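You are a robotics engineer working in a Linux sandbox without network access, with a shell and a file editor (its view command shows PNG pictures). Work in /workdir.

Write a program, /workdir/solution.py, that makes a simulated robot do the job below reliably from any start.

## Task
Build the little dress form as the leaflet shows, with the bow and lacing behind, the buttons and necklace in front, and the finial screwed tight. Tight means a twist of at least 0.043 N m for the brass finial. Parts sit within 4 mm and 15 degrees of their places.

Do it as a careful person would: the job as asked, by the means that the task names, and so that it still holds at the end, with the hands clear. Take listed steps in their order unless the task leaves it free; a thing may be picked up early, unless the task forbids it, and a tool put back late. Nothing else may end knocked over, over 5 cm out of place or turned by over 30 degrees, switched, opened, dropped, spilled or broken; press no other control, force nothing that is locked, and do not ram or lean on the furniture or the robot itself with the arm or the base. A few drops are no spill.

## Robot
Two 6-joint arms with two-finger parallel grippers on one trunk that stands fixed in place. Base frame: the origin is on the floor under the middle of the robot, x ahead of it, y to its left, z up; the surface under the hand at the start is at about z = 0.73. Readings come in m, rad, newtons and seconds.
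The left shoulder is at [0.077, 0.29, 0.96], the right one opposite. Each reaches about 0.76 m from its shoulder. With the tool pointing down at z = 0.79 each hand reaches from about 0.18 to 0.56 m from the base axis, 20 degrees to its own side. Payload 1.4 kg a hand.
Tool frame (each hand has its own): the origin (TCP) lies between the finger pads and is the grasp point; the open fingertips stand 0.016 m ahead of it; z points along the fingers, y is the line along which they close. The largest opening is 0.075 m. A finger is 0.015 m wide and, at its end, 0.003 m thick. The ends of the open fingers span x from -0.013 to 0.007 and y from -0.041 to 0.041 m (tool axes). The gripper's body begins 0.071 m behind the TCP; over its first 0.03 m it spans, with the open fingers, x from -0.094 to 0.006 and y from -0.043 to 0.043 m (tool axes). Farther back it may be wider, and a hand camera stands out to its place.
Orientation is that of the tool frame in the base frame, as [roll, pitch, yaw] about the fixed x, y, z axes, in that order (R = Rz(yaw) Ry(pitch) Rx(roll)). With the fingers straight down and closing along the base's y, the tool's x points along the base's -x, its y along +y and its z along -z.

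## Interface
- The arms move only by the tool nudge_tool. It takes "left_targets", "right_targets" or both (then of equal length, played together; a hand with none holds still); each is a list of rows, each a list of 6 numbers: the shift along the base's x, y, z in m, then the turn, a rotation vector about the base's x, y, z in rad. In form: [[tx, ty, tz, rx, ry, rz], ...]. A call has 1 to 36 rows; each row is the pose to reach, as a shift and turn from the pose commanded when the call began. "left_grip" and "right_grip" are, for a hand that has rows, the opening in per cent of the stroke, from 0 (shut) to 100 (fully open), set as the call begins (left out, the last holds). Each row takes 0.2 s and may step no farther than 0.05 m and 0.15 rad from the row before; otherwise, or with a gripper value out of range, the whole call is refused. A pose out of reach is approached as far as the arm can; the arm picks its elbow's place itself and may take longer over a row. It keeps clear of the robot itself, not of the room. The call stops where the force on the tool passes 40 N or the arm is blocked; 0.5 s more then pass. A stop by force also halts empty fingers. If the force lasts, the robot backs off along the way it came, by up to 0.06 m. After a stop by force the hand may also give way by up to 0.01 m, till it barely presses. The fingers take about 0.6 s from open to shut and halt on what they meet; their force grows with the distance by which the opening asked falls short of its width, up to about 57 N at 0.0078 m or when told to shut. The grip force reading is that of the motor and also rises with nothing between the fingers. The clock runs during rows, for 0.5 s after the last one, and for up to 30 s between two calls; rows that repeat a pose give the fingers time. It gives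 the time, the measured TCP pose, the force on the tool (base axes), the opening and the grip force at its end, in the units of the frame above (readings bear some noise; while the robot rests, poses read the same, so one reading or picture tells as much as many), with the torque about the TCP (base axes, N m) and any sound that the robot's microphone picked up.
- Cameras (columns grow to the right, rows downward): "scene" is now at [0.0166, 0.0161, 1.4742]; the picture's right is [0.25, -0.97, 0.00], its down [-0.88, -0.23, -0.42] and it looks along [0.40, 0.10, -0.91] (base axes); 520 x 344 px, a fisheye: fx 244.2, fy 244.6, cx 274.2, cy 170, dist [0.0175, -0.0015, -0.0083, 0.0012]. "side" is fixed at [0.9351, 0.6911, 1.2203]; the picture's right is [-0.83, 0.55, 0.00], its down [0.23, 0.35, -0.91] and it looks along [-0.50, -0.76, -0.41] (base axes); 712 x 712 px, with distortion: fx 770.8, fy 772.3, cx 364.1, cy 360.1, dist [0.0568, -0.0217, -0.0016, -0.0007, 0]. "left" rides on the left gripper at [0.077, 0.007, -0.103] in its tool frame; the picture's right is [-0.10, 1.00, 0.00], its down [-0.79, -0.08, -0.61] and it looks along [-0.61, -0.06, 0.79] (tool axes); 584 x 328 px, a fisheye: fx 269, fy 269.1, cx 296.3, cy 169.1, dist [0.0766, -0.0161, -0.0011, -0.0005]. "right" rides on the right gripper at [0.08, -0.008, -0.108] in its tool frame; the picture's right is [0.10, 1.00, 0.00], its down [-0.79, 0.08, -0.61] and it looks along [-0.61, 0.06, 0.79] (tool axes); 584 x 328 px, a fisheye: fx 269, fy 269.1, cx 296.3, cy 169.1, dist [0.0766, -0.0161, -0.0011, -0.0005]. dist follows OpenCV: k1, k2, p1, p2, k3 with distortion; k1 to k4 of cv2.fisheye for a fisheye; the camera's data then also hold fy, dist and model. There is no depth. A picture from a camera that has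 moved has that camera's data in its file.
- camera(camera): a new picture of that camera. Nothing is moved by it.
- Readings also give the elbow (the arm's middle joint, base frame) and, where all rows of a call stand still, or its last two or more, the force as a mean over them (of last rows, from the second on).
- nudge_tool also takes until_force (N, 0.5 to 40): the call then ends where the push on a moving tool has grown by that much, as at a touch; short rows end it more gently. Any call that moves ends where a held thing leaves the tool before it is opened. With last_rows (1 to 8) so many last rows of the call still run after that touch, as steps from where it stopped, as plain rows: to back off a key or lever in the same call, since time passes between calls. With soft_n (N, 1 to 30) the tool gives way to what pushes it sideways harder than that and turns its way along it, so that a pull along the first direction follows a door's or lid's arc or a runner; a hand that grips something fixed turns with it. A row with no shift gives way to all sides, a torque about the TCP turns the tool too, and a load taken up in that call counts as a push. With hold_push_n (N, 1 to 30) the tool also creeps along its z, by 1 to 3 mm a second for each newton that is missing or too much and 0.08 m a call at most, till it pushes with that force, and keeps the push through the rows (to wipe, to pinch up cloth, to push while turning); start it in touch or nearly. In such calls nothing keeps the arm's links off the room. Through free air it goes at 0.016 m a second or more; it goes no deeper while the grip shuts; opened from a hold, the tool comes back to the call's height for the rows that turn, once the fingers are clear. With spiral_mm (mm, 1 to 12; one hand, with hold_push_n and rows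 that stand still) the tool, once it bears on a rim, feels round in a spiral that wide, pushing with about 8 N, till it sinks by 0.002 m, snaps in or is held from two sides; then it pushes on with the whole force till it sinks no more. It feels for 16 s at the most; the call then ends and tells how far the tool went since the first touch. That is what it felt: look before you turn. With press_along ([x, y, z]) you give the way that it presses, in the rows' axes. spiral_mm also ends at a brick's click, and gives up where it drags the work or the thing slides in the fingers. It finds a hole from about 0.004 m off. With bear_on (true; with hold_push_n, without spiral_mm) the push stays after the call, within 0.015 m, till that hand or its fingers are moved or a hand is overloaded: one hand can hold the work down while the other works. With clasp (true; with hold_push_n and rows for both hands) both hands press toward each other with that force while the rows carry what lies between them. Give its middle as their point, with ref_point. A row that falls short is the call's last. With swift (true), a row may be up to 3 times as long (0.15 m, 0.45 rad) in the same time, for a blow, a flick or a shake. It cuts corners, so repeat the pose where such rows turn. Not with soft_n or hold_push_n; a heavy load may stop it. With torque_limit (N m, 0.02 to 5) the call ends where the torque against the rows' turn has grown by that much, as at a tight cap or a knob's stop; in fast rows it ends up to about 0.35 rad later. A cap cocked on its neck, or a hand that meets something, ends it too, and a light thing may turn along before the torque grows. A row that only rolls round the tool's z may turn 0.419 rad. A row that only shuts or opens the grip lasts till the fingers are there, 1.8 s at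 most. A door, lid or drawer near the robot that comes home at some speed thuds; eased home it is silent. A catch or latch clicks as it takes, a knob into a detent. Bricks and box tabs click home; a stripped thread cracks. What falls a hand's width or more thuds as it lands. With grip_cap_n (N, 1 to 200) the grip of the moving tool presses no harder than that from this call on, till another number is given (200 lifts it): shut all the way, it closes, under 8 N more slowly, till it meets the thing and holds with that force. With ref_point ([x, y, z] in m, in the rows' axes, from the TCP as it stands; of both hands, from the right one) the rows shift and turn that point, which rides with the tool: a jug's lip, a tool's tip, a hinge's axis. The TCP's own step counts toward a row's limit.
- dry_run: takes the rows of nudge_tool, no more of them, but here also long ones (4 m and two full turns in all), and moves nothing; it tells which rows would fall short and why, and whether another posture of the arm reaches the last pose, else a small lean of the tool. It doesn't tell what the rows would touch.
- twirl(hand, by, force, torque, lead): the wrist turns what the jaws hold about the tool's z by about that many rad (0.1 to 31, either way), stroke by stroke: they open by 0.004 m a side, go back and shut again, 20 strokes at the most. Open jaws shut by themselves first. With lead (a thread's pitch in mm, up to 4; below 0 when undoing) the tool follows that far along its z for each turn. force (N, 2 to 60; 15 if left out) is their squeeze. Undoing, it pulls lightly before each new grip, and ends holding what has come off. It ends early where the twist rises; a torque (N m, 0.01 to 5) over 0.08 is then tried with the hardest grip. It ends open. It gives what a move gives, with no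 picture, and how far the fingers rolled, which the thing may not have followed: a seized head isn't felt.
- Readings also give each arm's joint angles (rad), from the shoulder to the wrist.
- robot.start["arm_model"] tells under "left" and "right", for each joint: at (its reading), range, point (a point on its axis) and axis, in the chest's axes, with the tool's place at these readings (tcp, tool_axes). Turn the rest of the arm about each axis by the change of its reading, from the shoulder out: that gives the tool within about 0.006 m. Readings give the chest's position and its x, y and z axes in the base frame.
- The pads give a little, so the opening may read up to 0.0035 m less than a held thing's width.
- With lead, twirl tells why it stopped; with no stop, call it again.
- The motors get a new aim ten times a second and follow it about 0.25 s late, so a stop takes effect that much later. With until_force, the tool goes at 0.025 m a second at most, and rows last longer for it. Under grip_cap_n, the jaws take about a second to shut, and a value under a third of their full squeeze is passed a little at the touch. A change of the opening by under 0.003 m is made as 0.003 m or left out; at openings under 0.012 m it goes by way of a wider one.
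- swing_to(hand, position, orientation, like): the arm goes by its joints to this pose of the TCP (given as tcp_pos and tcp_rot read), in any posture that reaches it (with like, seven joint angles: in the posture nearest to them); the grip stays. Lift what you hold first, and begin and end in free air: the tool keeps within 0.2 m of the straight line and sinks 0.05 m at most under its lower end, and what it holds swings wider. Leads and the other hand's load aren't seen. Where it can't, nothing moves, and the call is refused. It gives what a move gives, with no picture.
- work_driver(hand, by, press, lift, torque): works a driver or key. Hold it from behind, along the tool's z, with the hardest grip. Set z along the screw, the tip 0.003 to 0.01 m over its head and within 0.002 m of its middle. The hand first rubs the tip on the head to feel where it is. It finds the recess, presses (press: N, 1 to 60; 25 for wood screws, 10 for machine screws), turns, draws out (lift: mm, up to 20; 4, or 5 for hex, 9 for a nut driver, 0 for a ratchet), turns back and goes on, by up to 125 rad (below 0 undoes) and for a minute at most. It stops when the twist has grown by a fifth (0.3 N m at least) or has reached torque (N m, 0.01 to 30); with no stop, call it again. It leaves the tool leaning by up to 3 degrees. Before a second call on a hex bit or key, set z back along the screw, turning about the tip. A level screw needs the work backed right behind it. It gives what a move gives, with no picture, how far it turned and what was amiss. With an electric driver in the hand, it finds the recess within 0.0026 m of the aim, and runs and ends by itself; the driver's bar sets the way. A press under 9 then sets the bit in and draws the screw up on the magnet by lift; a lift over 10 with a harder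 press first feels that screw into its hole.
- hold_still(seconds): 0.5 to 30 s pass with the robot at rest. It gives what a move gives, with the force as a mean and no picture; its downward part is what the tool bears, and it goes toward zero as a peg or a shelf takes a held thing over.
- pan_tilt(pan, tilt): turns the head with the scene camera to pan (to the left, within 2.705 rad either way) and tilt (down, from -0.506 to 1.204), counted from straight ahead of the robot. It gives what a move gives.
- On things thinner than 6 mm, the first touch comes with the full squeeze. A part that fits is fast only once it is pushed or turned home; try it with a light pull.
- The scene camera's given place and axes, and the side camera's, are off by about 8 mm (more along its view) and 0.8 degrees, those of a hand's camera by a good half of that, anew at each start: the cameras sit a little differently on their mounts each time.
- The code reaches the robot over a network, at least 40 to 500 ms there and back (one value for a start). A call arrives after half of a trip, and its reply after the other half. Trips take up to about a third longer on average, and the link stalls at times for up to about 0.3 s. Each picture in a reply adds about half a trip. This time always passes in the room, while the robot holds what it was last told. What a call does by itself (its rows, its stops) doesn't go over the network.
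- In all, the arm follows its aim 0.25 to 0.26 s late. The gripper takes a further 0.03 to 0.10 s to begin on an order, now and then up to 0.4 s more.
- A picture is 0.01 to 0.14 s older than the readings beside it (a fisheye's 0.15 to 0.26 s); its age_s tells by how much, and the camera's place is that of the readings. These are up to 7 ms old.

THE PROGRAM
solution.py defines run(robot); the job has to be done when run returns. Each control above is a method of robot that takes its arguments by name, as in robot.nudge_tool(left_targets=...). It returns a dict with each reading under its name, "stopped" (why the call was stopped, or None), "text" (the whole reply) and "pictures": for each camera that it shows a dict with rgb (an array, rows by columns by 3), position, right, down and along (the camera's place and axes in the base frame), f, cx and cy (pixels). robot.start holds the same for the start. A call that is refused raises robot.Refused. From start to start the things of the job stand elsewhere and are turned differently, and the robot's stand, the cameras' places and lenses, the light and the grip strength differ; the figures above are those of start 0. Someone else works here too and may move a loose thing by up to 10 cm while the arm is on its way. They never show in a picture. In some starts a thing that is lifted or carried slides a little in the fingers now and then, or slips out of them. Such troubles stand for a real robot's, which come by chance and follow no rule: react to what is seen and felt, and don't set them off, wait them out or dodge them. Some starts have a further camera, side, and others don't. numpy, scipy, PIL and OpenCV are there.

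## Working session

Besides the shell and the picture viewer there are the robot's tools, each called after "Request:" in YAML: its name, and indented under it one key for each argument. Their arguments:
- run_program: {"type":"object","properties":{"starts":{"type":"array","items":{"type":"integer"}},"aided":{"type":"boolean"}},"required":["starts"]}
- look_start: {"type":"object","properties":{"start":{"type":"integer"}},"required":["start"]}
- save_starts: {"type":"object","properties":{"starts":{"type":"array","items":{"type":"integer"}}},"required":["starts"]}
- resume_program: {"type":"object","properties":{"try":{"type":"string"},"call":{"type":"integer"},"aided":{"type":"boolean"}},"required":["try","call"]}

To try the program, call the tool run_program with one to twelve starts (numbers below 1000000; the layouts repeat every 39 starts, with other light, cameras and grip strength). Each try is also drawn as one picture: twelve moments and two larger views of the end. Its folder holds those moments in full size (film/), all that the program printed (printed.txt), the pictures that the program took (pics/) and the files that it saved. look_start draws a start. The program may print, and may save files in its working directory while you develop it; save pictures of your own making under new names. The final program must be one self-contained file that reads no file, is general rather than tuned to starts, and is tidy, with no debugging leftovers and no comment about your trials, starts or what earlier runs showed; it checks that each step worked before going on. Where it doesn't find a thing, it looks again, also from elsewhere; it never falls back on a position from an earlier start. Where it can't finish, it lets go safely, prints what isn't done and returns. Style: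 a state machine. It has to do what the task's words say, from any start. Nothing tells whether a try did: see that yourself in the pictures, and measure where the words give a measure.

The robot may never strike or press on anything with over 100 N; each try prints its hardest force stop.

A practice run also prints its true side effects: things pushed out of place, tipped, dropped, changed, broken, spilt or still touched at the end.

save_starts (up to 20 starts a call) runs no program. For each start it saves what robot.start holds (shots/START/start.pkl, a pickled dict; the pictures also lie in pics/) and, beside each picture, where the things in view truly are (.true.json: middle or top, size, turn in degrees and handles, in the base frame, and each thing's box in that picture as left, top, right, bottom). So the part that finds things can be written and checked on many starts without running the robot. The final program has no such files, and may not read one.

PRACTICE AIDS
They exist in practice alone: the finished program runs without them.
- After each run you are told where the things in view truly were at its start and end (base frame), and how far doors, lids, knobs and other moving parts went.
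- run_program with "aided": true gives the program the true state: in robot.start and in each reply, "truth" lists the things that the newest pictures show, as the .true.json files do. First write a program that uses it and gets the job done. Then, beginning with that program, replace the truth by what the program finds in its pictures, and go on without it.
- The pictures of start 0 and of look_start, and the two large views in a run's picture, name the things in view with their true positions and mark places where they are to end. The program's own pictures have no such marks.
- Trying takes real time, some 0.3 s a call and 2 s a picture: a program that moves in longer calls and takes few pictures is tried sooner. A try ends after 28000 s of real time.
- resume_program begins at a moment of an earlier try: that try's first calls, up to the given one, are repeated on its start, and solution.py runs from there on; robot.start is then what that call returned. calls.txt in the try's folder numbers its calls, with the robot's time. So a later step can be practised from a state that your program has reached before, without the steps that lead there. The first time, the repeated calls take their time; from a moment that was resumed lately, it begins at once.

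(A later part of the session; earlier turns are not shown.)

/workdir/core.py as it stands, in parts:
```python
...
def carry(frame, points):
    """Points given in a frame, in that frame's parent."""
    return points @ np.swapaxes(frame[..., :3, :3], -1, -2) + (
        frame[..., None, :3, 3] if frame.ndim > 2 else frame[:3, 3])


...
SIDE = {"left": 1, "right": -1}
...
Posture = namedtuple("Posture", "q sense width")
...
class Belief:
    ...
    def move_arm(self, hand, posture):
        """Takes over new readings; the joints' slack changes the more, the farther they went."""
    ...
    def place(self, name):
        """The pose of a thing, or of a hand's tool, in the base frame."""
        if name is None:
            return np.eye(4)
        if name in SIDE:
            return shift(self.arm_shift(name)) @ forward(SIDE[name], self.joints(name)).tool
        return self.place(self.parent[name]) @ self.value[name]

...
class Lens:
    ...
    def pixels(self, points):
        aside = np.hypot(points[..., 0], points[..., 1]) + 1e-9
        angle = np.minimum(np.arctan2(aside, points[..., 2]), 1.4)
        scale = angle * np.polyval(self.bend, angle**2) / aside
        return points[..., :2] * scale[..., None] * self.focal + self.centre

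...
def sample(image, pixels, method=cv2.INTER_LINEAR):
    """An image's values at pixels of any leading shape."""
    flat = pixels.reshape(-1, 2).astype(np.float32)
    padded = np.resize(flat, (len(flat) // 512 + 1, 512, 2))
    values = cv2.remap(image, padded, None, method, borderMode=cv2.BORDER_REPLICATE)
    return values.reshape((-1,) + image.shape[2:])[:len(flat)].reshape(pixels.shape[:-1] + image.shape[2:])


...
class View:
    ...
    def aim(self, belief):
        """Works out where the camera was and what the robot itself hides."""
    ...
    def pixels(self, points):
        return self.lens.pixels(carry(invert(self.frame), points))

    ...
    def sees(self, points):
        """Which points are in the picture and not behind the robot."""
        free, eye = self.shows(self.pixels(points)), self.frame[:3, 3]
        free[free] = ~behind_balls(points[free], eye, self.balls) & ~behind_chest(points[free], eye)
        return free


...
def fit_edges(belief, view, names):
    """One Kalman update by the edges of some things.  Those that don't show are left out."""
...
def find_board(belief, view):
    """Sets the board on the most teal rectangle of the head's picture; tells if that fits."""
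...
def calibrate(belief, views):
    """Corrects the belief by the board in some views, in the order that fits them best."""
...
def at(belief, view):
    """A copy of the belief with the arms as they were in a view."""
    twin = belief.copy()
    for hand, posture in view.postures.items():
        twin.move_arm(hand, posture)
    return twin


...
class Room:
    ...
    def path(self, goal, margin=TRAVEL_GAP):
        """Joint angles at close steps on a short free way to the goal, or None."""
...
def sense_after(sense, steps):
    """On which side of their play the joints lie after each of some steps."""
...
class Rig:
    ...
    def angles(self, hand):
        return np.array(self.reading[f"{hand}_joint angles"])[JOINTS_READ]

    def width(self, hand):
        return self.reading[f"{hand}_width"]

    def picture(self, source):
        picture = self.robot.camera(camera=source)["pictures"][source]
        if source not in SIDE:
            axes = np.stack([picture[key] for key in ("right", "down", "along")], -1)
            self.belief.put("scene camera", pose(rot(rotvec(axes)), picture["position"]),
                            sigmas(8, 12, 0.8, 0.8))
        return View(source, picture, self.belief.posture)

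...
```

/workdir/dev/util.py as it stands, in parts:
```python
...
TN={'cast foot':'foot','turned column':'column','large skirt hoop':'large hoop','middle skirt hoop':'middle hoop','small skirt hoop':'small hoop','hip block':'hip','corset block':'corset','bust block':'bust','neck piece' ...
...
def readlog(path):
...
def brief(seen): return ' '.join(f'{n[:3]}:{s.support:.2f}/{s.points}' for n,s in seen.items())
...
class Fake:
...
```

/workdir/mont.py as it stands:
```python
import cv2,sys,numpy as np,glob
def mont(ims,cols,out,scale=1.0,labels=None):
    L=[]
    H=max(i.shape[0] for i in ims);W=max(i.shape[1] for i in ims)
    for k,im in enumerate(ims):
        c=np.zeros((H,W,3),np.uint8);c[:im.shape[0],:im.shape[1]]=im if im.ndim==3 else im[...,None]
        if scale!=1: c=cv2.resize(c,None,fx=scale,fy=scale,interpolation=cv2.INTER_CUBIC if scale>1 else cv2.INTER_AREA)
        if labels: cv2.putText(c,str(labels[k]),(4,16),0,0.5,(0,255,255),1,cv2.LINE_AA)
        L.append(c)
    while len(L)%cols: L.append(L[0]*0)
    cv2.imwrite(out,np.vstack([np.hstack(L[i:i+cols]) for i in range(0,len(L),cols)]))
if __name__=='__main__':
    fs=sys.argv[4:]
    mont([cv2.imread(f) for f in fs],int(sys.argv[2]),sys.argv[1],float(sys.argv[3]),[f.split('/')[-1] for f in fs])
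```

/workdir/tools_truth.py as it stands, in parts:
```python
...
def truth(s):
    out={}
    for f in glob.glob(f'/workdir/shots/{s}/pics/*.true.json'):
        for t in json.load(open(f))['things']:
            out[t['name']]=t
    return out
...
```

Request:
run_program:
  starts: [7,10,19,23,27,29,36,5,16,32,17,6]
  aided: true

```text
start 7: the program ran to its end; ended at 43 s after 28 calls; force stops 0; side effects: none; picture: runs/024_start7/film.png
truly, at the start (base frame, m): cast foot middle [0.438, -0.156, 0.752], turned -135.0 degrees; turned column middle [0.351, -0.026, 0.751], turned 27.0 degrees; large skirt hoop middle [0.626, -0.067, 0.755], turned -120.0 degrees; middle skirt hoop middle [0.351, -0.282, 0.755], turned 130.0 degrees; small skirt hoop middle [0.45, 0.03, 0.755], turned -153.0 degrees; hip block middle [0.287, -0.091, 0.754], turned 56.0 degrees; corset block middle [0.55, -0.202, 0.76], turned -160.0 degrees; bust block middle [0.544, 0.106, 0.761], turned 86.0 degrees; neck piece middle [0.477, -0.272, 0.752], turned -125.0 degrees; brass finial middle [0.387, -0.055, 0.748], turned -138.0 degrees; teal project board middle [0.46, -0.177, 0.734], turned -135.0 degrees; dress form leaflet middle [0.65, -0.368, 0.863], turned -135.0 degrees
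truly, at the end (base frame, m): cast foot middle [0.438, -0.156, 0.752], turned -135.0 degrees; turned column middle [0.351, -0.026, 0.751], turned 27.0 degrees; large skirt hoop middle [0.626, -0.067, 0.755], turned -120.0 degrees; middle skirt hoop middle [0.351, -0.282, 0.755], turned 130.0 degrees; small skirt hoop middle [0.45, 0.03, 0.755], turned -153.0 degrees; hip block middle [0.287, -0.091, 0.754], turned 56.0 degrees; corset block middle [0.55, -0.202, 0.76], turned -160.0 degrees; bust block middle [0.544, 0.106, 0.761], turned 86.0 degrees; neck piece middle [0.477, -0.272, 0.752], turned -125.0 degrees; brass finial middle [0.387, -0.055, 0.748], turned -138.0 degrees; teal project board middle [0.46, -0.177, 0.734], turned -135.0 degrees; dress form leaflet middle [0.65, -0.368, 0.863], turned -135.0 degrees
True [ 8.2  9.3  0.5  0.5  0.5 13.2]
support 0.8092288555790986 [-0.5 -0.5 -0.1  3.9  0.4 -1.2] [-0.4  0.1 -0.2 -1.4 -2.3 -0.1]

start 10: the program ran to its end; ended at 49 s after 28 calls; force stops 0; side effects: none; picture: runs/024_start10/film.png
truly, at the start (base frame, m): cast foot middle [0.42, -0.05, 0.752], turned -90.0 degrees; turned column middle [0.261, -0.049, 0.751], turned 96.0 degrees; large skirt hoop middle [0.49, 0.145, 0.755], turned -75.0 degrees; middle skirt hoop middle [0.514, -0.248, 0.755], turned 163.0 degrees; small skirt hoop middle [0.296, 0.074, 0.755], turned 77.0 degrees; hip block middle [0.346, -0.151, 0.758], turned 95.0 degrees; corset block middle [0.532, -0.004, 0.76], turned -115.0 degrees; bust block middle [0.269, 0.178, 0.757], turned 80.0 degrees; neck piece middle [0.57, -0.148, 0.752], turned -169.0 degrees; brass finial middle [0.295, -0.008, 0.748], turned 5.0 degrees; teal project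 board middle [0.45, -0.05, 0.734], turned -90.0 degrees; dress form leaflet middle [0.727, -0.024, 0.863], turned -89.0 degrees
truly, at the end (base frame, m): cast foot middle [0.42, -0.05, 0.752], turned -90.0 degrees; turned column middle [0.261, -0.049, 0.751], turned 96.0 degrees; large skirt hoop middle [0.49, 0.145, 0.755], turned -75.0 degrees; middle skirt hoop middle [0.514, -0.248, 0.755], turned 163.0 degrees; small skirt hoop middle [0.296, 0.074, 0.755], turned 77.0 degrees; hip block middle [0.346, -0.151, 0.758], turned 95.0 degrees; corset block middle [0.532, -0.004, 0.76], turned -115.0 degrees; bust block middle [0.269, 0.178, 0.757], turned 80.0 degrees; neck piece middle [0.57, -0.148, 0.752], turned -169.0 degrees; brass finial middle [0.295, -0.008, 0.748], turned 5.0 degrees; teal project board middle [0.45, -0.05, 0.734], turned -90.0 degrees; dress form leaflet middle [0.727, -0.024, 0.863], turned -89.0 degrees
True [ 7.6  9.3  0.5  0.5  0.5 13.1]
support 0.8897685640464787 [-0.3 -0.3  0.1 -1.7 -1.6 -1.5] [-0.3 -0.8  0.6 -2.9 -1.5 -0.2]

start 19: the program ran to its end; ended at 57 s after 28 calls; force stops 0; side effects: none; picture: runs/024_start19/film.png
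truly, at the start (base frame, m): cast foot middle [0.368, -0.085, 0.752], turned -135.0 degrees; turned column middle [0.329, 0.102, 0.751], turned -123.0 degrees; large skirt hoop middle [0.555, 0.003, 0.755], turned -120.0 degrees; middle skirt hoop middle [0.286, -0.272, 0.755], turned -155.0 degrees; small skirt hoop middle [0.428, 0.067, 0.755], turned -105.0 degrees; hip block middle [0.22, -0.018, 0.755], turned 123.0 degrees; corset block middle [0.48, -0.132, 0.76], turned -160.0 degrees; bust block middle [0.528, 0.175, 0.761], turned 11.0 degrees; neck piece middle [0.337, -0.171, 0.752], turned -118.0 degrees; brass finial middle [0.306, 0.004, 0.748], turned -38.0 degrees; teal project board middle [0.389, -0.106, 0.734], turned -135.0 degrees; dress form leaflet middle [0.581, -0.307, 0.863], turned -133.0 degrees
truly, at the end (base frame, m): cast foot middle [0.368, -0.085, 0.752], turned -135.0 degrees; turned column middle [0.329, 0.102, 0.751], turned -123.0 degrees; large skirt hoop middle [0.555, 0.003, 0.755], turned -120.0 degrees; middle skirt hoop middle [0.286, -0.272, 0.755], turned -155.0 degrees; small skirt hoop middle [0.428, 0.067, 0.755], turned -105.0 degrees; hip block middle [0.22, -0.018, 0.755], turned 123.0 degrees; corset block middle [0.48, -0.132, 0.76], turned -160.0 degrees; bust block middle [0.528, 0.175, 0.761], turned 11.0 degrees; neck piece middle [0.337, -0.171, 0.752], turned -118.0 degrees; brass finial middle [0.306, 0.004, 0.748], turned -38.0 degrees; teal project board middle [0.389, -0.106, 0.734], turned -135.0 degrees; dress form leaflet middle [0.581, -0.307, 0.863], turned -133.0 degrees
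True [ 8.1 10.   0.5  0.5  0.5 13.4]
support 0.9482134926139754 [-0.3 -0.3 -0.3 -0.9  0.1  1.4] [-0.7 -0.5  0.5  0.5 -1.   3.4]

start 23: the program ran to its end; ended at 45 s after 28 calls; force stops 0; side effects: none; picture: runs/024_start23/film.png
truly, at the start (base frame, m): cast foot middle [0.403, -0.12, 0.752], turned -135.0 degrees; turned column middle [0.24, -0.218, 0.759], turned -172.0 degrees; large skirt hoop middle [0.59, -0.032, 0.755], turned -120.0 degrees; middle skirt hoop middle [0.334, -0.354, 0.755], turned -154.0 degrees; small skirt hoop middle [0.463, 0.032, 0.755], turned -105.0 degrees; hip block middle [0.279, -0.03, 0.755], turned -160.0 degrees; corset block middle [0.515, -0.167, 0.76], turned -160.0 degrees; bust block middle [0.54, 0.151, 0.761], turned -128.0 degrees; neck piece middle [0.384, -0.21, 0.752], turned -177.0 degrees; brass finial middle [0.383, 0.082, 0.739], turned -18.0 degrees; teal project board middle [0.424, -0.142, 0.734], turned -135.0 degrees; dress form leaflet middle [0.615, -0.332, 0.863], turned -135.0 degrees
truly, at the end (base frame, m): cast foot middle [0.403, -0.12, 0.752], turned -135.0 degrees; turned column middle [0.24, -0.218, 0.759], turned -172.0 degrees; large skirt hoop middle [0.59, -0.032, 0.755], turned -120.0 degrees; middle skirt hoop middle [0.334, -0.354, 0.755], turned -154.0 degrees; small skirt hoop middle [0.463, 0.032, 0.755], turned -105.0 degrees; hip block middle [0.279, -0.03, 0.755], turned -160.0 degrees; corset block middle [0.515, -0.167, 0.76], turned -160.0 degrees; bust block middle [0.54, 0.151, 0.761], turned -128.0 degrees; neck piece middle [0.384, -0.21, 0.752], turned -177.0 degrees; brass finial middle [0.383, 0.082, 0.739], turned -18.0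 degrees; teal project board middle [0.424, -0.142, 0.734], turned -135.0 degrees; dress form leaflet middle [0.615, -0.332, 0.863], turned -135.0 degrees
True [ 8.1  9.2  0.5  0.5  0.5 13.3]
support 0.9569652818543979 [-0.5 -0.1 -0.   0.  -0.1  1.2] [-0.3 -0.6 -0.4 -1.8 -1.4 -1.3]

start 27: the program ran to its end; ended at 46 s after 28 calls; force stops 0; side effects: none; picture: runs/024_start27/film.png
truly, at the start (base frame, m): cast foot middle [0.405, -0.068, 0.752], turned -90.0 degrees; turned column middle [0.311, 0.082, 0.759], turned -119.0 degrees; large skirt hoop middle [0.476, 0.126, 0.755], turned -75.0 degrees; middle skirt hoop middle [0.506, -0.285, 0.755], turned 155.0 degrees; small skirt hoop middle [0.29, -0.086, 0.755], turned -95.0 degrees; hip block middle [0.372, -0.248, 0.758], turned 3.0 degrees; corset block middle [0.518, -0.022, 0.76], turned -115.0 degrees; bust block middle [0.339, 0.268, 0.761], turned 8.0 degrees; neck piece middle [0.515, -0.124, 0.752], turned -80.0 degrees; brass finial middle [0.257, 0.098, 0.738], turned -156.0 degrees; teal project board middle [0.435, -0.068, 0.734], turned -90.0 degrees
truly, at the end (base frame, m): cast foot middle [0.405, -0.068, 0.752], turned -90.0 degrees; turned column middle [0.311, 0.082, 0.759], turned -119.0 degrees; large skirt hoop middle [0.476, 0.126, 0.755], turned -75.0 degrees; middle skirt hoop middle [0.506, -0.285, 0.755], turned 155.0 degrees; small skirt hoop middle [0.29, -0.086, 0.755], turned -95.0 degrees; hip block middle [0.372, -0.248, 0.758], turned 3.0 degrees; corset block middle [0.518, -0.022, 0.76], turned -115.0 degrees; bust block middle [0.339, 0.268, 0.761], turned 8.0 degrees; neck piece middle [0.515, -0.124, 0.752], turned -80.0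 degrees; brass finial middle [0.257, 0.098, 0.738], turned -156.0 degrees; teal project board middle [0.435, -0.068, 0.734], turned -90.0 degrees; dress form leaflet middle [0.728, 0.008, 0.863], turned -92.0 degrees
True [ 7.7  9.2  0.5  0.5  0.5 13.1]
support 0.9332429993713314 [-0.3 -0.1 -0.3  1.8 -0.5 -2.2] [ 0.4 -0.  -0.  -2.7  1.6  0.6]

start 29: the program ran to its end; ended at 42 s after 28 calls; force stops 0; side effects: none; picture: runs/024_start29/film.png
truly, at the start (base frame, m): cast foot middle [0.403, -0.05, 0.752], turned -135.0 degrees; turned column middle [0.359, 0.015, 0.759], turned -133.0 degrees; large skirt hoop middle [0.59, 0.039, 0.755], turned -120.0 degrees; middle skirt hoop middle [0.334, -0.26, 0.755], turned 128.0 degrees; small skirt hoop middle [0.433, 0.136, 0.755], turned -89.0 degrees; hip block middle [0.299, 0.058, 0.755], turned 27.0 degrees; corset block middle [0.515, -0.096, 0.76], turned -160.0 degrees; bust block middle [0.552, 0.222, 0.761], turned 21.0 degrees; neck piece middle [0.442, -0.166, 0.752], turned -125.0 degrees; brass finial middle [0.389, 0.056, 0.75], turned -135.0 degrees; teal project board middle [0.424, -0.071, 0.734], turned -135.0 degrees; dress form leaflet middle [0.631, -0.257, 0.863], turned -134.0 degrees
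truly, at the end (base frame, m): cast foot middle [0.403, -0.05, 0.752], turned -135.0 degrees; turned column middle [0.359, 0.015, 0.759], turned -133.0 degrees; large skirt hoop middle [0.59, 0.039, 0.755], turned -120.0 degrees; middle skirt hoop middle [0.334, -0.26, 0.755], turned 128.0 degrees; small skirt hoop middle [0.433, 0.136, 0.755], turned -89.0 degrees; hip block middle [0.299, 0.058, 0.755], turned 27.0 degrees; corset block middle [0.515, -0.096, 0.76], turned -160.0 degrees; bust block middle [0.552, 0.222, 0.761], turned 21.0 degrees; neck piece middle [0.442, -0.166, 0.752], turned -125.0 degrees; brass finial middle [0.389, 0.056, 0.75], turned -135.0 degrees; teal project board middle [0.424, -0.071, 0.734], turned -135.0 degrees; dress form leaflet middle [0.631, -0.257, 0.863], turned -134.0 degrees
True [ 8.1  9.1  0.5  0.5  0.5 13.3]
support 0.9034497647064382 [-0.2 -0.4  0.  -1.  -0.3 -0.9] [-0.4 -0.3 -0.  -2.3  0.3 -0.2]

start 36: the program ran to its end; ended at 52 s after 28 calls; force stops 0; side effects: none; picture: runs/024_start36/film.png
truly, at the start (base frame, m): cast foot middle [0.474, 0.021, 0.752], turned -135.0 degrees; turned column middle [0.339, -0.098, 0.759], turned -135.0 degrees; large skirt hoop middle [0.661, 0.109, 0.755], turned -120.0 degrees; middle skirt hoop middle [0.423, -0.168, 0.755], turned -18.0 degrees; small skirt hoop middle [0.491, 0.205, 0.755], turned 142.0 degrees; hip block middle [0.375, 0.125, 0.756], turned 84.0 degrees; corset block middle [0.586, -0.026, 0.76], turned -160.0 degrees; bust block middle [0.647, 0.279, 0.761], turned -152.0 degrees; neck piece middle [0.411, -0.018, 0.752], turned 35.0 degrees; brass finial middle [0.46, 0.127, 0.75], turned -135.0 degrees; teal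 project board middle [0.495, 0.0, 0.734], turned -135.0 degrees; dress form leaflet middle [0.686, -0.191, 0.863], turned -135.0 degrees
truly, at the end (base frame, m): cast foot middle [0.474, 0.021, 0.752], turned -135.0 degrees; turned column middle [0.339, -0.098, 0.759], turned -135.0 degrees; large skirt hoop middle [0.661, 0.109, 0.755], turned -120.0 degrees; middle skirt hoop middle [0.423, -0.168, 0.755], turned -18.0 degrees; small skirt hoop middle [0.491, 0.205, 0.755], turned 142.0 degrees; hip block middle [0.375, 0.125, 0.756], turned 84.0 degrees; corset block middle [0.586, -0.026, 0.76], turned -160.0 degrees; bust block middle [0.647, 0.279, 0.761], turned -152.0 degrees; neck piece middle [0.411, -0.018, 0.752], turned 35.0 degrees; brass finial middle [0.46, 0.127, 0.75], turned -135.0 degrees; teal project board middle [0.495, 0.0, 0.734], turned -135.0 degrees; dress form leaflet middle [0.686, -0.191, 0.863], turned -135.0 degrees
True [ 8.1  9.2  0.5  0.5  0.5 13. ]
support 0.8967568108198011 [-0.3 -0.1  0.2  1.1 -0.4  1.5] [ 0.3 -0.7  0.4 -3.9  1.7 -1.5]

start 5: the program ran to its end; ended at 46 s after 28 calls; force stops 0; side effects: none; picture: runs/024_start5/film.png
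truly, at the start (base frame, m): cast foot middle [0.474, -0.12, 0.752], turned -135.0 degrees; turned column middle [0.379, 0.007, 0.751], turned -127.0 degrees; large skirt hoop middle [0.661, -0.032, 0.755], turned -120.0 degrees; middle skirt hoop middle [0.407, -0.333, 0.755], turned 172.0 degrees; small skirt hoop middle [0.534, 0.032, 0.755], turned -105.0 degrees; hip block middle [0.302, -0.208, 0.758], turned 25.0 degrees; corset block middle [0.586, -0.167, 0.76], turned -160.0 degrees; bust block middle [0.58, 0.159, 0.761], turned -43.0 degrees; neck piece middle [0.513, -0.237, 0.752], turned -125.0 degrees; brass finial middle [0.46, -0.014, 0.75], turned -135.0 degrees; teal project board middle [0.495, -0.142, 0.734], turned -135.0 degrees; dress form leaflet middle [0.676, -0.352, 0.863], turned -135.0 degrees
truly, at the end (base frame, m): cast foot middle [0.474, -0.12, 0.752], turned -135.0 degrees; turned column middle [0.379, 0.007, 0.751], turned -127.0 degrees; large skirt hoop middle [0.661, -0.032, 0.755], turned -120.0 degrees; middle skirt hoop middle [0.407, -0.333, 0.755], turned 172.0 degrees; small skirt hoop middle [0.534, 0.032, 0.755], turned -105.0 degrees; hip block middle [0.302, -0.208, 0.758], turned 25.0 degrees; corset block middle [0.586, -0.167, 0.76], turned -160.0 degrees; bust block middle [0.58, 0.159, 0.761], turned -43.0 degrees; neck piece middle [0.513, -0.237, 0.752], turned -125.0 degrees; brass finial middle [0.46, -0.014, 0.75], turned -135.0 degrees; teal project board middle [0.495, -0.142, 0.734], turned -135.0 degrees; dress form leaflet middle [0.676, -0.352, 0.863], turned -135.0 degrees
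True [ 8.1  9.3  0.5  0.5  0.5 13.1]
support 0.9464936503016016 [-0.1 -0.1  0.1 -2.2 -0.1  1.3] [-0.4 -0.1 -0.6 -1.9  0.   0.4]

start 16: the program ran to its end; ended at 44 s after 28 calls; force stops 0; side effects: none; picture: runs/024_start16/film.png
truly, at the start (base frame, m): cast foot middle [0.411, -0.051, 0.752], turned -91.0 degrees; turned column middle [0.312, -0.059, 0.759], turned 7.0 degrees; large skirt hoop middle [0.483, 0.143, 0.755], turned -76.0 degrees; middle skirt hoop middle [0.483, -0.242, 0.755], turned -111.0 degrees; small skirt hoop middle [0.347, 0.1, 0.755], turned -61.0 degrees; hip block middle [0.349, -0.234, 0.758], turned 69.0 degrees; corset block middle [0.523, -0.006, 0.76], turned -116.0 degrees; bust block middle [0.368, 0.297, 0.761], turned 125.0 degrees; neck piece middle [0.42, -0.138, 0.752], turned 108.0 degrees; brass finial middle [0.262, 0.13, 0.739], turned -33.0 degrees; teal project board middle [0.441, -0.051, 0.734], turned -91.0 degrees
truly, at the end (base frame, m): cast foot middle [0.411, -0.051, 0.752], turned -91.0 degrees; turned column middle [0.312, -0.059, 0.759], turned 7.0 degrees; large skirt hoop middle [0.483, 0.143, 0.755], turned -76.0 degrees; middle skirt hoop middle [0.483, -0.242, 0.755], turned -111.0 degrees; small skirt hoop middle [0.347, 0.1, 0.755], turned -61.0 degrees; hip block middle [0.349, -0.234, 0.758], turned 69.0 degrees; corset block middle [0.523, -0.006, 0.76], turned -116.0 degrees; bust block middle [0.368, 0.297, 0.761], turned 125.0 degrees; neck piece middle [0.42, -0.138, 0.752], turned 108.0 degrees; brass finial middle [0.262, 0.13, 0.739], turned -33.0 degrees; teal project board middle [0.441, -0.051, 0.734], turned -91.0 degrees
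True [ 7.7  9.2  0.5  0.5  0.5 13.1]
support 0.9866805470616049 [-0.   0.   0.1 -0.7  0.5  2.6] [ 0.2 -0.6 -0.1 -3.8 -0.1 -0.8]

start 32: the program ran to its end; ended at 47 s after 28 calls; force stops 0; side effects: none; picture: runs/024_start32/film.png
truly, at the start (base frame, m): cast foot middle [0.403, -0.05, 0.752], turned -135.0 degrees; turned column middle [0.25, 0.025, 0.751], turned -83.0 degrees; large skirt hoop middle [0.59, 0.039, 0.755], turned -120.0 degrees; middle skirt hoop middle [0.322, -0.272, 0.755], turned 111.0 degrees; small skirt hoop middle [0.463, 0.102, 0.755], turned -105.0 degrees; hip block middle [0.231, -0.137, 0.758], turned 25.0 degrees; corset block middle [0.515, -0.096, 0.76], turned -160.0 degrees; bust block middle [0.538, 0.188, 0.761], turned 57.0 degrees; neck piece middle [0.441, -0.231, 0.752], turned 110.0 degrees; brass finial middle [0.374, 0.025, 0.748], turned 8.0 degrees; teal project board middle [0.424, -0.071, 0.734], turned -135.0 degrees; dress form leaflet middle [0.605, -0.277, 0.863], turned -134.0 degrees
truly, at the end (base frame, m): cast foot middle [0.403, -0.05, 0.752], turned -135.0 degrees; turned column middle [0.25, 0.025, 0.751], turned -83.0 degrees; large skirt hoop middle [0.59, 0.039, 0.755], turned -120.0 degrees; middle skirt hoop middle [0.322, -0.272, 0.755], turned 111.0 degrees; small skirt hoop middle [0.463, 0.102, 0.755], turned -105.0 degrees; hip block middle [0.231, -0.137, 0.758], turned 25.0 degrees; corset block middle [0.515, -0.096, 0.76], turned -160.0 degrees; bust block middle [0.538, 0.188, 0.761], turned 57.0 degrees; neck piece middle [0.441, -0.231, 0.752], turned 110.0 degrees; brass finial middle [0.374, 0.025, 0.748], turned 8.0 degrees; teal project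 board middle [0.424, -0.071, 0.734], turned -135.0 degrees; dress form leaflet middle [0.605, -0.277, 0.863], turned -134.0 degrees
True [ 8.1  9.1  0.5  0.5  0.5 13.2]
support 0.825561819569014 [-1.1 -0.4 -0.4  1.8 -1.3  3.7] [-0.1 -0.7  0.1 -4.  -0.9 -1.2]

start 17: the program ran to its end; ended at 50 s after 28 calls; force stops 0; side effects: none; picture: runs/024_start17/film.png
truly, at the start (base frame, m): cast foot middle [0.404, -0.112, 0.752], turned -134.0 degrees; turned column middle [0.288, -0.09, 0.759], turned 110.0 degrees; large skirt hoop middle [0.591, -0.022, 0.755], turned -119.0 degrees; middle skirt hoop middle [0.347, -0.295, 0.755], turned -146.0 degrees; small skirt hoop middle [0.463, 0.041, 0.755], turned -104.0 degrees; hip block middle [0.233, -0.201, 0.758], turned 26.0 degrees; corset block middle [0.517, -0.157, 0.76], turned -159.0 degrees; bust block middle [0.55, 0.181, 0.761], turned -9.0 degrees; neck piece middle [0.444, -0.228, 0.752], turned -124.0 degrees; brass finial middle [0.326, -0.006, 0.748], turned 44.0 degrees; teal project board middle [0.426, -0.133, 0.734], turned -134.0 degrees; dress form leaflet middle [0.63, -0.329, 0.863], turned -135.0 degrees
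truly, at the end (base frame, m): cast foot middle [0.404, -0.112, 0.752], turned -134.0 degrees; turned column middle [0.288, -0.09, 0.759], turned 110.0 degrees; large skirt hoop middle [0.591, -0.022, 0.755], turned -119.0 degrees; middle skirt hoop middle [0.347, -0.295, 0.755], turned -146.0 degrees; small skirt hoop middle [0.463, 0.041, 0.755], turned -104.0 degrees; hip block middle [0.233, -0.201, 0.758], turned 26.0 degrees; corset block middle [0.517, -0.157, 0.76], turned -159.0 degrees; bust block middle [0.55, 0.181, 0.761], turned -9.0 degrees; neck piece middle [0.444, -0.228, 0.752], turned -124.0 degrees; brass finial middle [0.326, -0.006, 0.748], turned 44.0 degrees; teal project board middle [0.426, -0.133, 0.734], turned -134.0 degrees; dress form leaflet middle [0.63, -0.329, 0.863], turned -135.0 degrees
True [ 8.1  9.2  0.5  0.5  0.5 13.3]
support 0.9626654545101104 [-0.1 -0.5 -0.   1.   1.3  0. ] [ 0.2 -0.9 -0.2  1.7  0.9 -2.4]

start 6: the program ran to its end; ended at 47 s after 28 calls; force stops 0; side effects: none; picture: runs/024_start6/film.png
truly, at the start (base frame, m): cast foot middle [0.509, -0.085, 0.752], turned -135.0 degrees; turned column middle [0.36, -0.071, 0.759], turned 1.0 degrees; large skirt hoop middle [0.697, 0.003, 0.755], turned -120.0 degrees; middle skirt hoop middle [0.459, -0.286, 0.755], turned -35.0 degrees; small skirt hoop middle [0.602, 0.14, 0.755], turned 101.0 degrees; hip block middle [0.337, -0.172, 0.758], turned 25.0 degrees; corset block middle [0.423, -0.144, 0.76], turned 70.0 degrees; bust block middle [0.44, -0.016, 0.761], turned 73.0 degrees; neck piece middle [0.536, -0.232, 0.752], turned 40.0 degrees; brass finial middle [0.452, 0.075, 0.739], turned 35.0 degrees
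truly, at the end (base frame, m): cast foot middle [0.509, -0.085, 0.752], turned -135.0 degrees; turned column middle [0.36, -0.071, 0.759], turned 1.0 degrees; large skirt hoop middle [0.697, 0.003, 0.755], turned -120.0 degrees; middle skirt hoop middle [0.459, -0.286, 0.755], turned -35.0 degrees; small skirt hoop middle [0.602, 0.14, 0.755], turned 101.0 degrees; hip block middle [0.337, -0.172, 0.758], turned 25.0 degrees; corset block middle [0.423, -0.144, 0.76], turned 70.0 degrees; bust block middle [0.44, -0.016, 0.761], turned 73.0 degrees; neck piece middle [0.536, -0.232, 0.752], turned 40.0 degrees; brass finial middle [0.452, 0.075, 0.739], turned 35.0 degrees; teal project board middle [0.53, -0.106, 0.734], turned -135.0 degrees; dress form leaflet middle [0.721, -0.297, 0.863], turned -135.0 degrees
True [ 8.   9.5  0.5  0.5  0.5 12.9]
support 0.9487356303528944 [ 0.2 -0.1 -0.4 -3.9  0.7  3.5] [ 0.4 -0.4  0.  -1.5  1.2 -2.5]
```

```bash
cd /workdir/dev; cat >> util.py <<'E'
class End(BaseException): pass
class Replay:
    class Refused(Exception): pass
    def __init__(s,run): s.L=readlog(f'/workdir/runs/{run}/log.pkl');s.start=s.L[0][2];s.i=0;s.truth={};s.off=0;s._t(s.start)
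    def _t(s,r):
        for t in r.get('truth',[]) or []: s.truth[TN.get(t['name'],t['name'])]=t
    def __getattr__(s,name):
        def call(**k):
            s.i+=1
            if s.i>=len(s.L): raise End('log ends')
            n,kk,r=s.L[s.i]
            if n!=name or k.get('camera')!=kk.get('camera'): raise End(f'diverged at {s.i}: {name} {k.get("camera")} vs {n} {kk.get("camera")}')
            s._t(r);return r
        return call
def survey_of(run):
    """belief after the head pictures, hand views and truth of a survey log"""
    L=readlog(f'/workdir/runs/{run}/log.pkl');f=Fake(L[0][2]);rig=Rig(f);b=rig.belief;V=[];T={}
    for name,k,r in L:
        for t in r.get('truth',[]) or []: T.setdefault(TN.get(t['name'],t['name']),t)
        if 't' in r:
            rig.reading=r
            for h in SIDE:
                q=rig.angles(h);b.move_arm(h,Posture(q,sense_after(b.posture[h].sense,[q-b.posture[h].q])[-1],rig.width(h)))
        if name=='camera':
            f.start=r;v=rig.picture(k['camera'])
            if v.hand: V.append(v)
            elif not V: find_board(b,v)
            if len(V)==10: break
    return b,V,T
import glob,os
SURVEYS=sorted(os.path.basename(p) for p in glob.glob('/workdir/runs/02[34]_*'))
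E
cat > t_ortho.py <<'E'
from util import *
ims=[]
for run in ['024_start7','024_start32']:
    b,V,T=survey_of(run);print(calibrate(b,V));
    for v in V[::2]:
        c=at(b,v);s=fit_edges(c,v,['board']);v.aim(c)
        x,y=np.meshgrid(np.arange(-.47,.47,.0015),np.arange(.2,-.23,-.0015));P=carry(c.place('board'),np.stack([x,y,0*x],-1).reshape(-1,3))
        im=sample(v.image,v.pixels(P))*v.sees(P)[:,None];ims.append(im.reshape(x.shape+(3,))[:,:,::-1].astype(np.uint8));print(brief(s))
mont(ims[::1],3,'/workdir/pics/a.png',1)
E
export OMP_NUM_THREADS=1 OPENBLAS_NUM_THREADS=1; python t_ortho.py
```

```text
0.8092896230695832
boa:0.68/171
boa:0.63/176
boa:0.83/136
boa:0.95/136
boa:0.96/117
0.8256597140852341
boa:0.77/166
boa:0.61/169
boa:0.75/140
boa:0.89/140
boa:0.86/134
```

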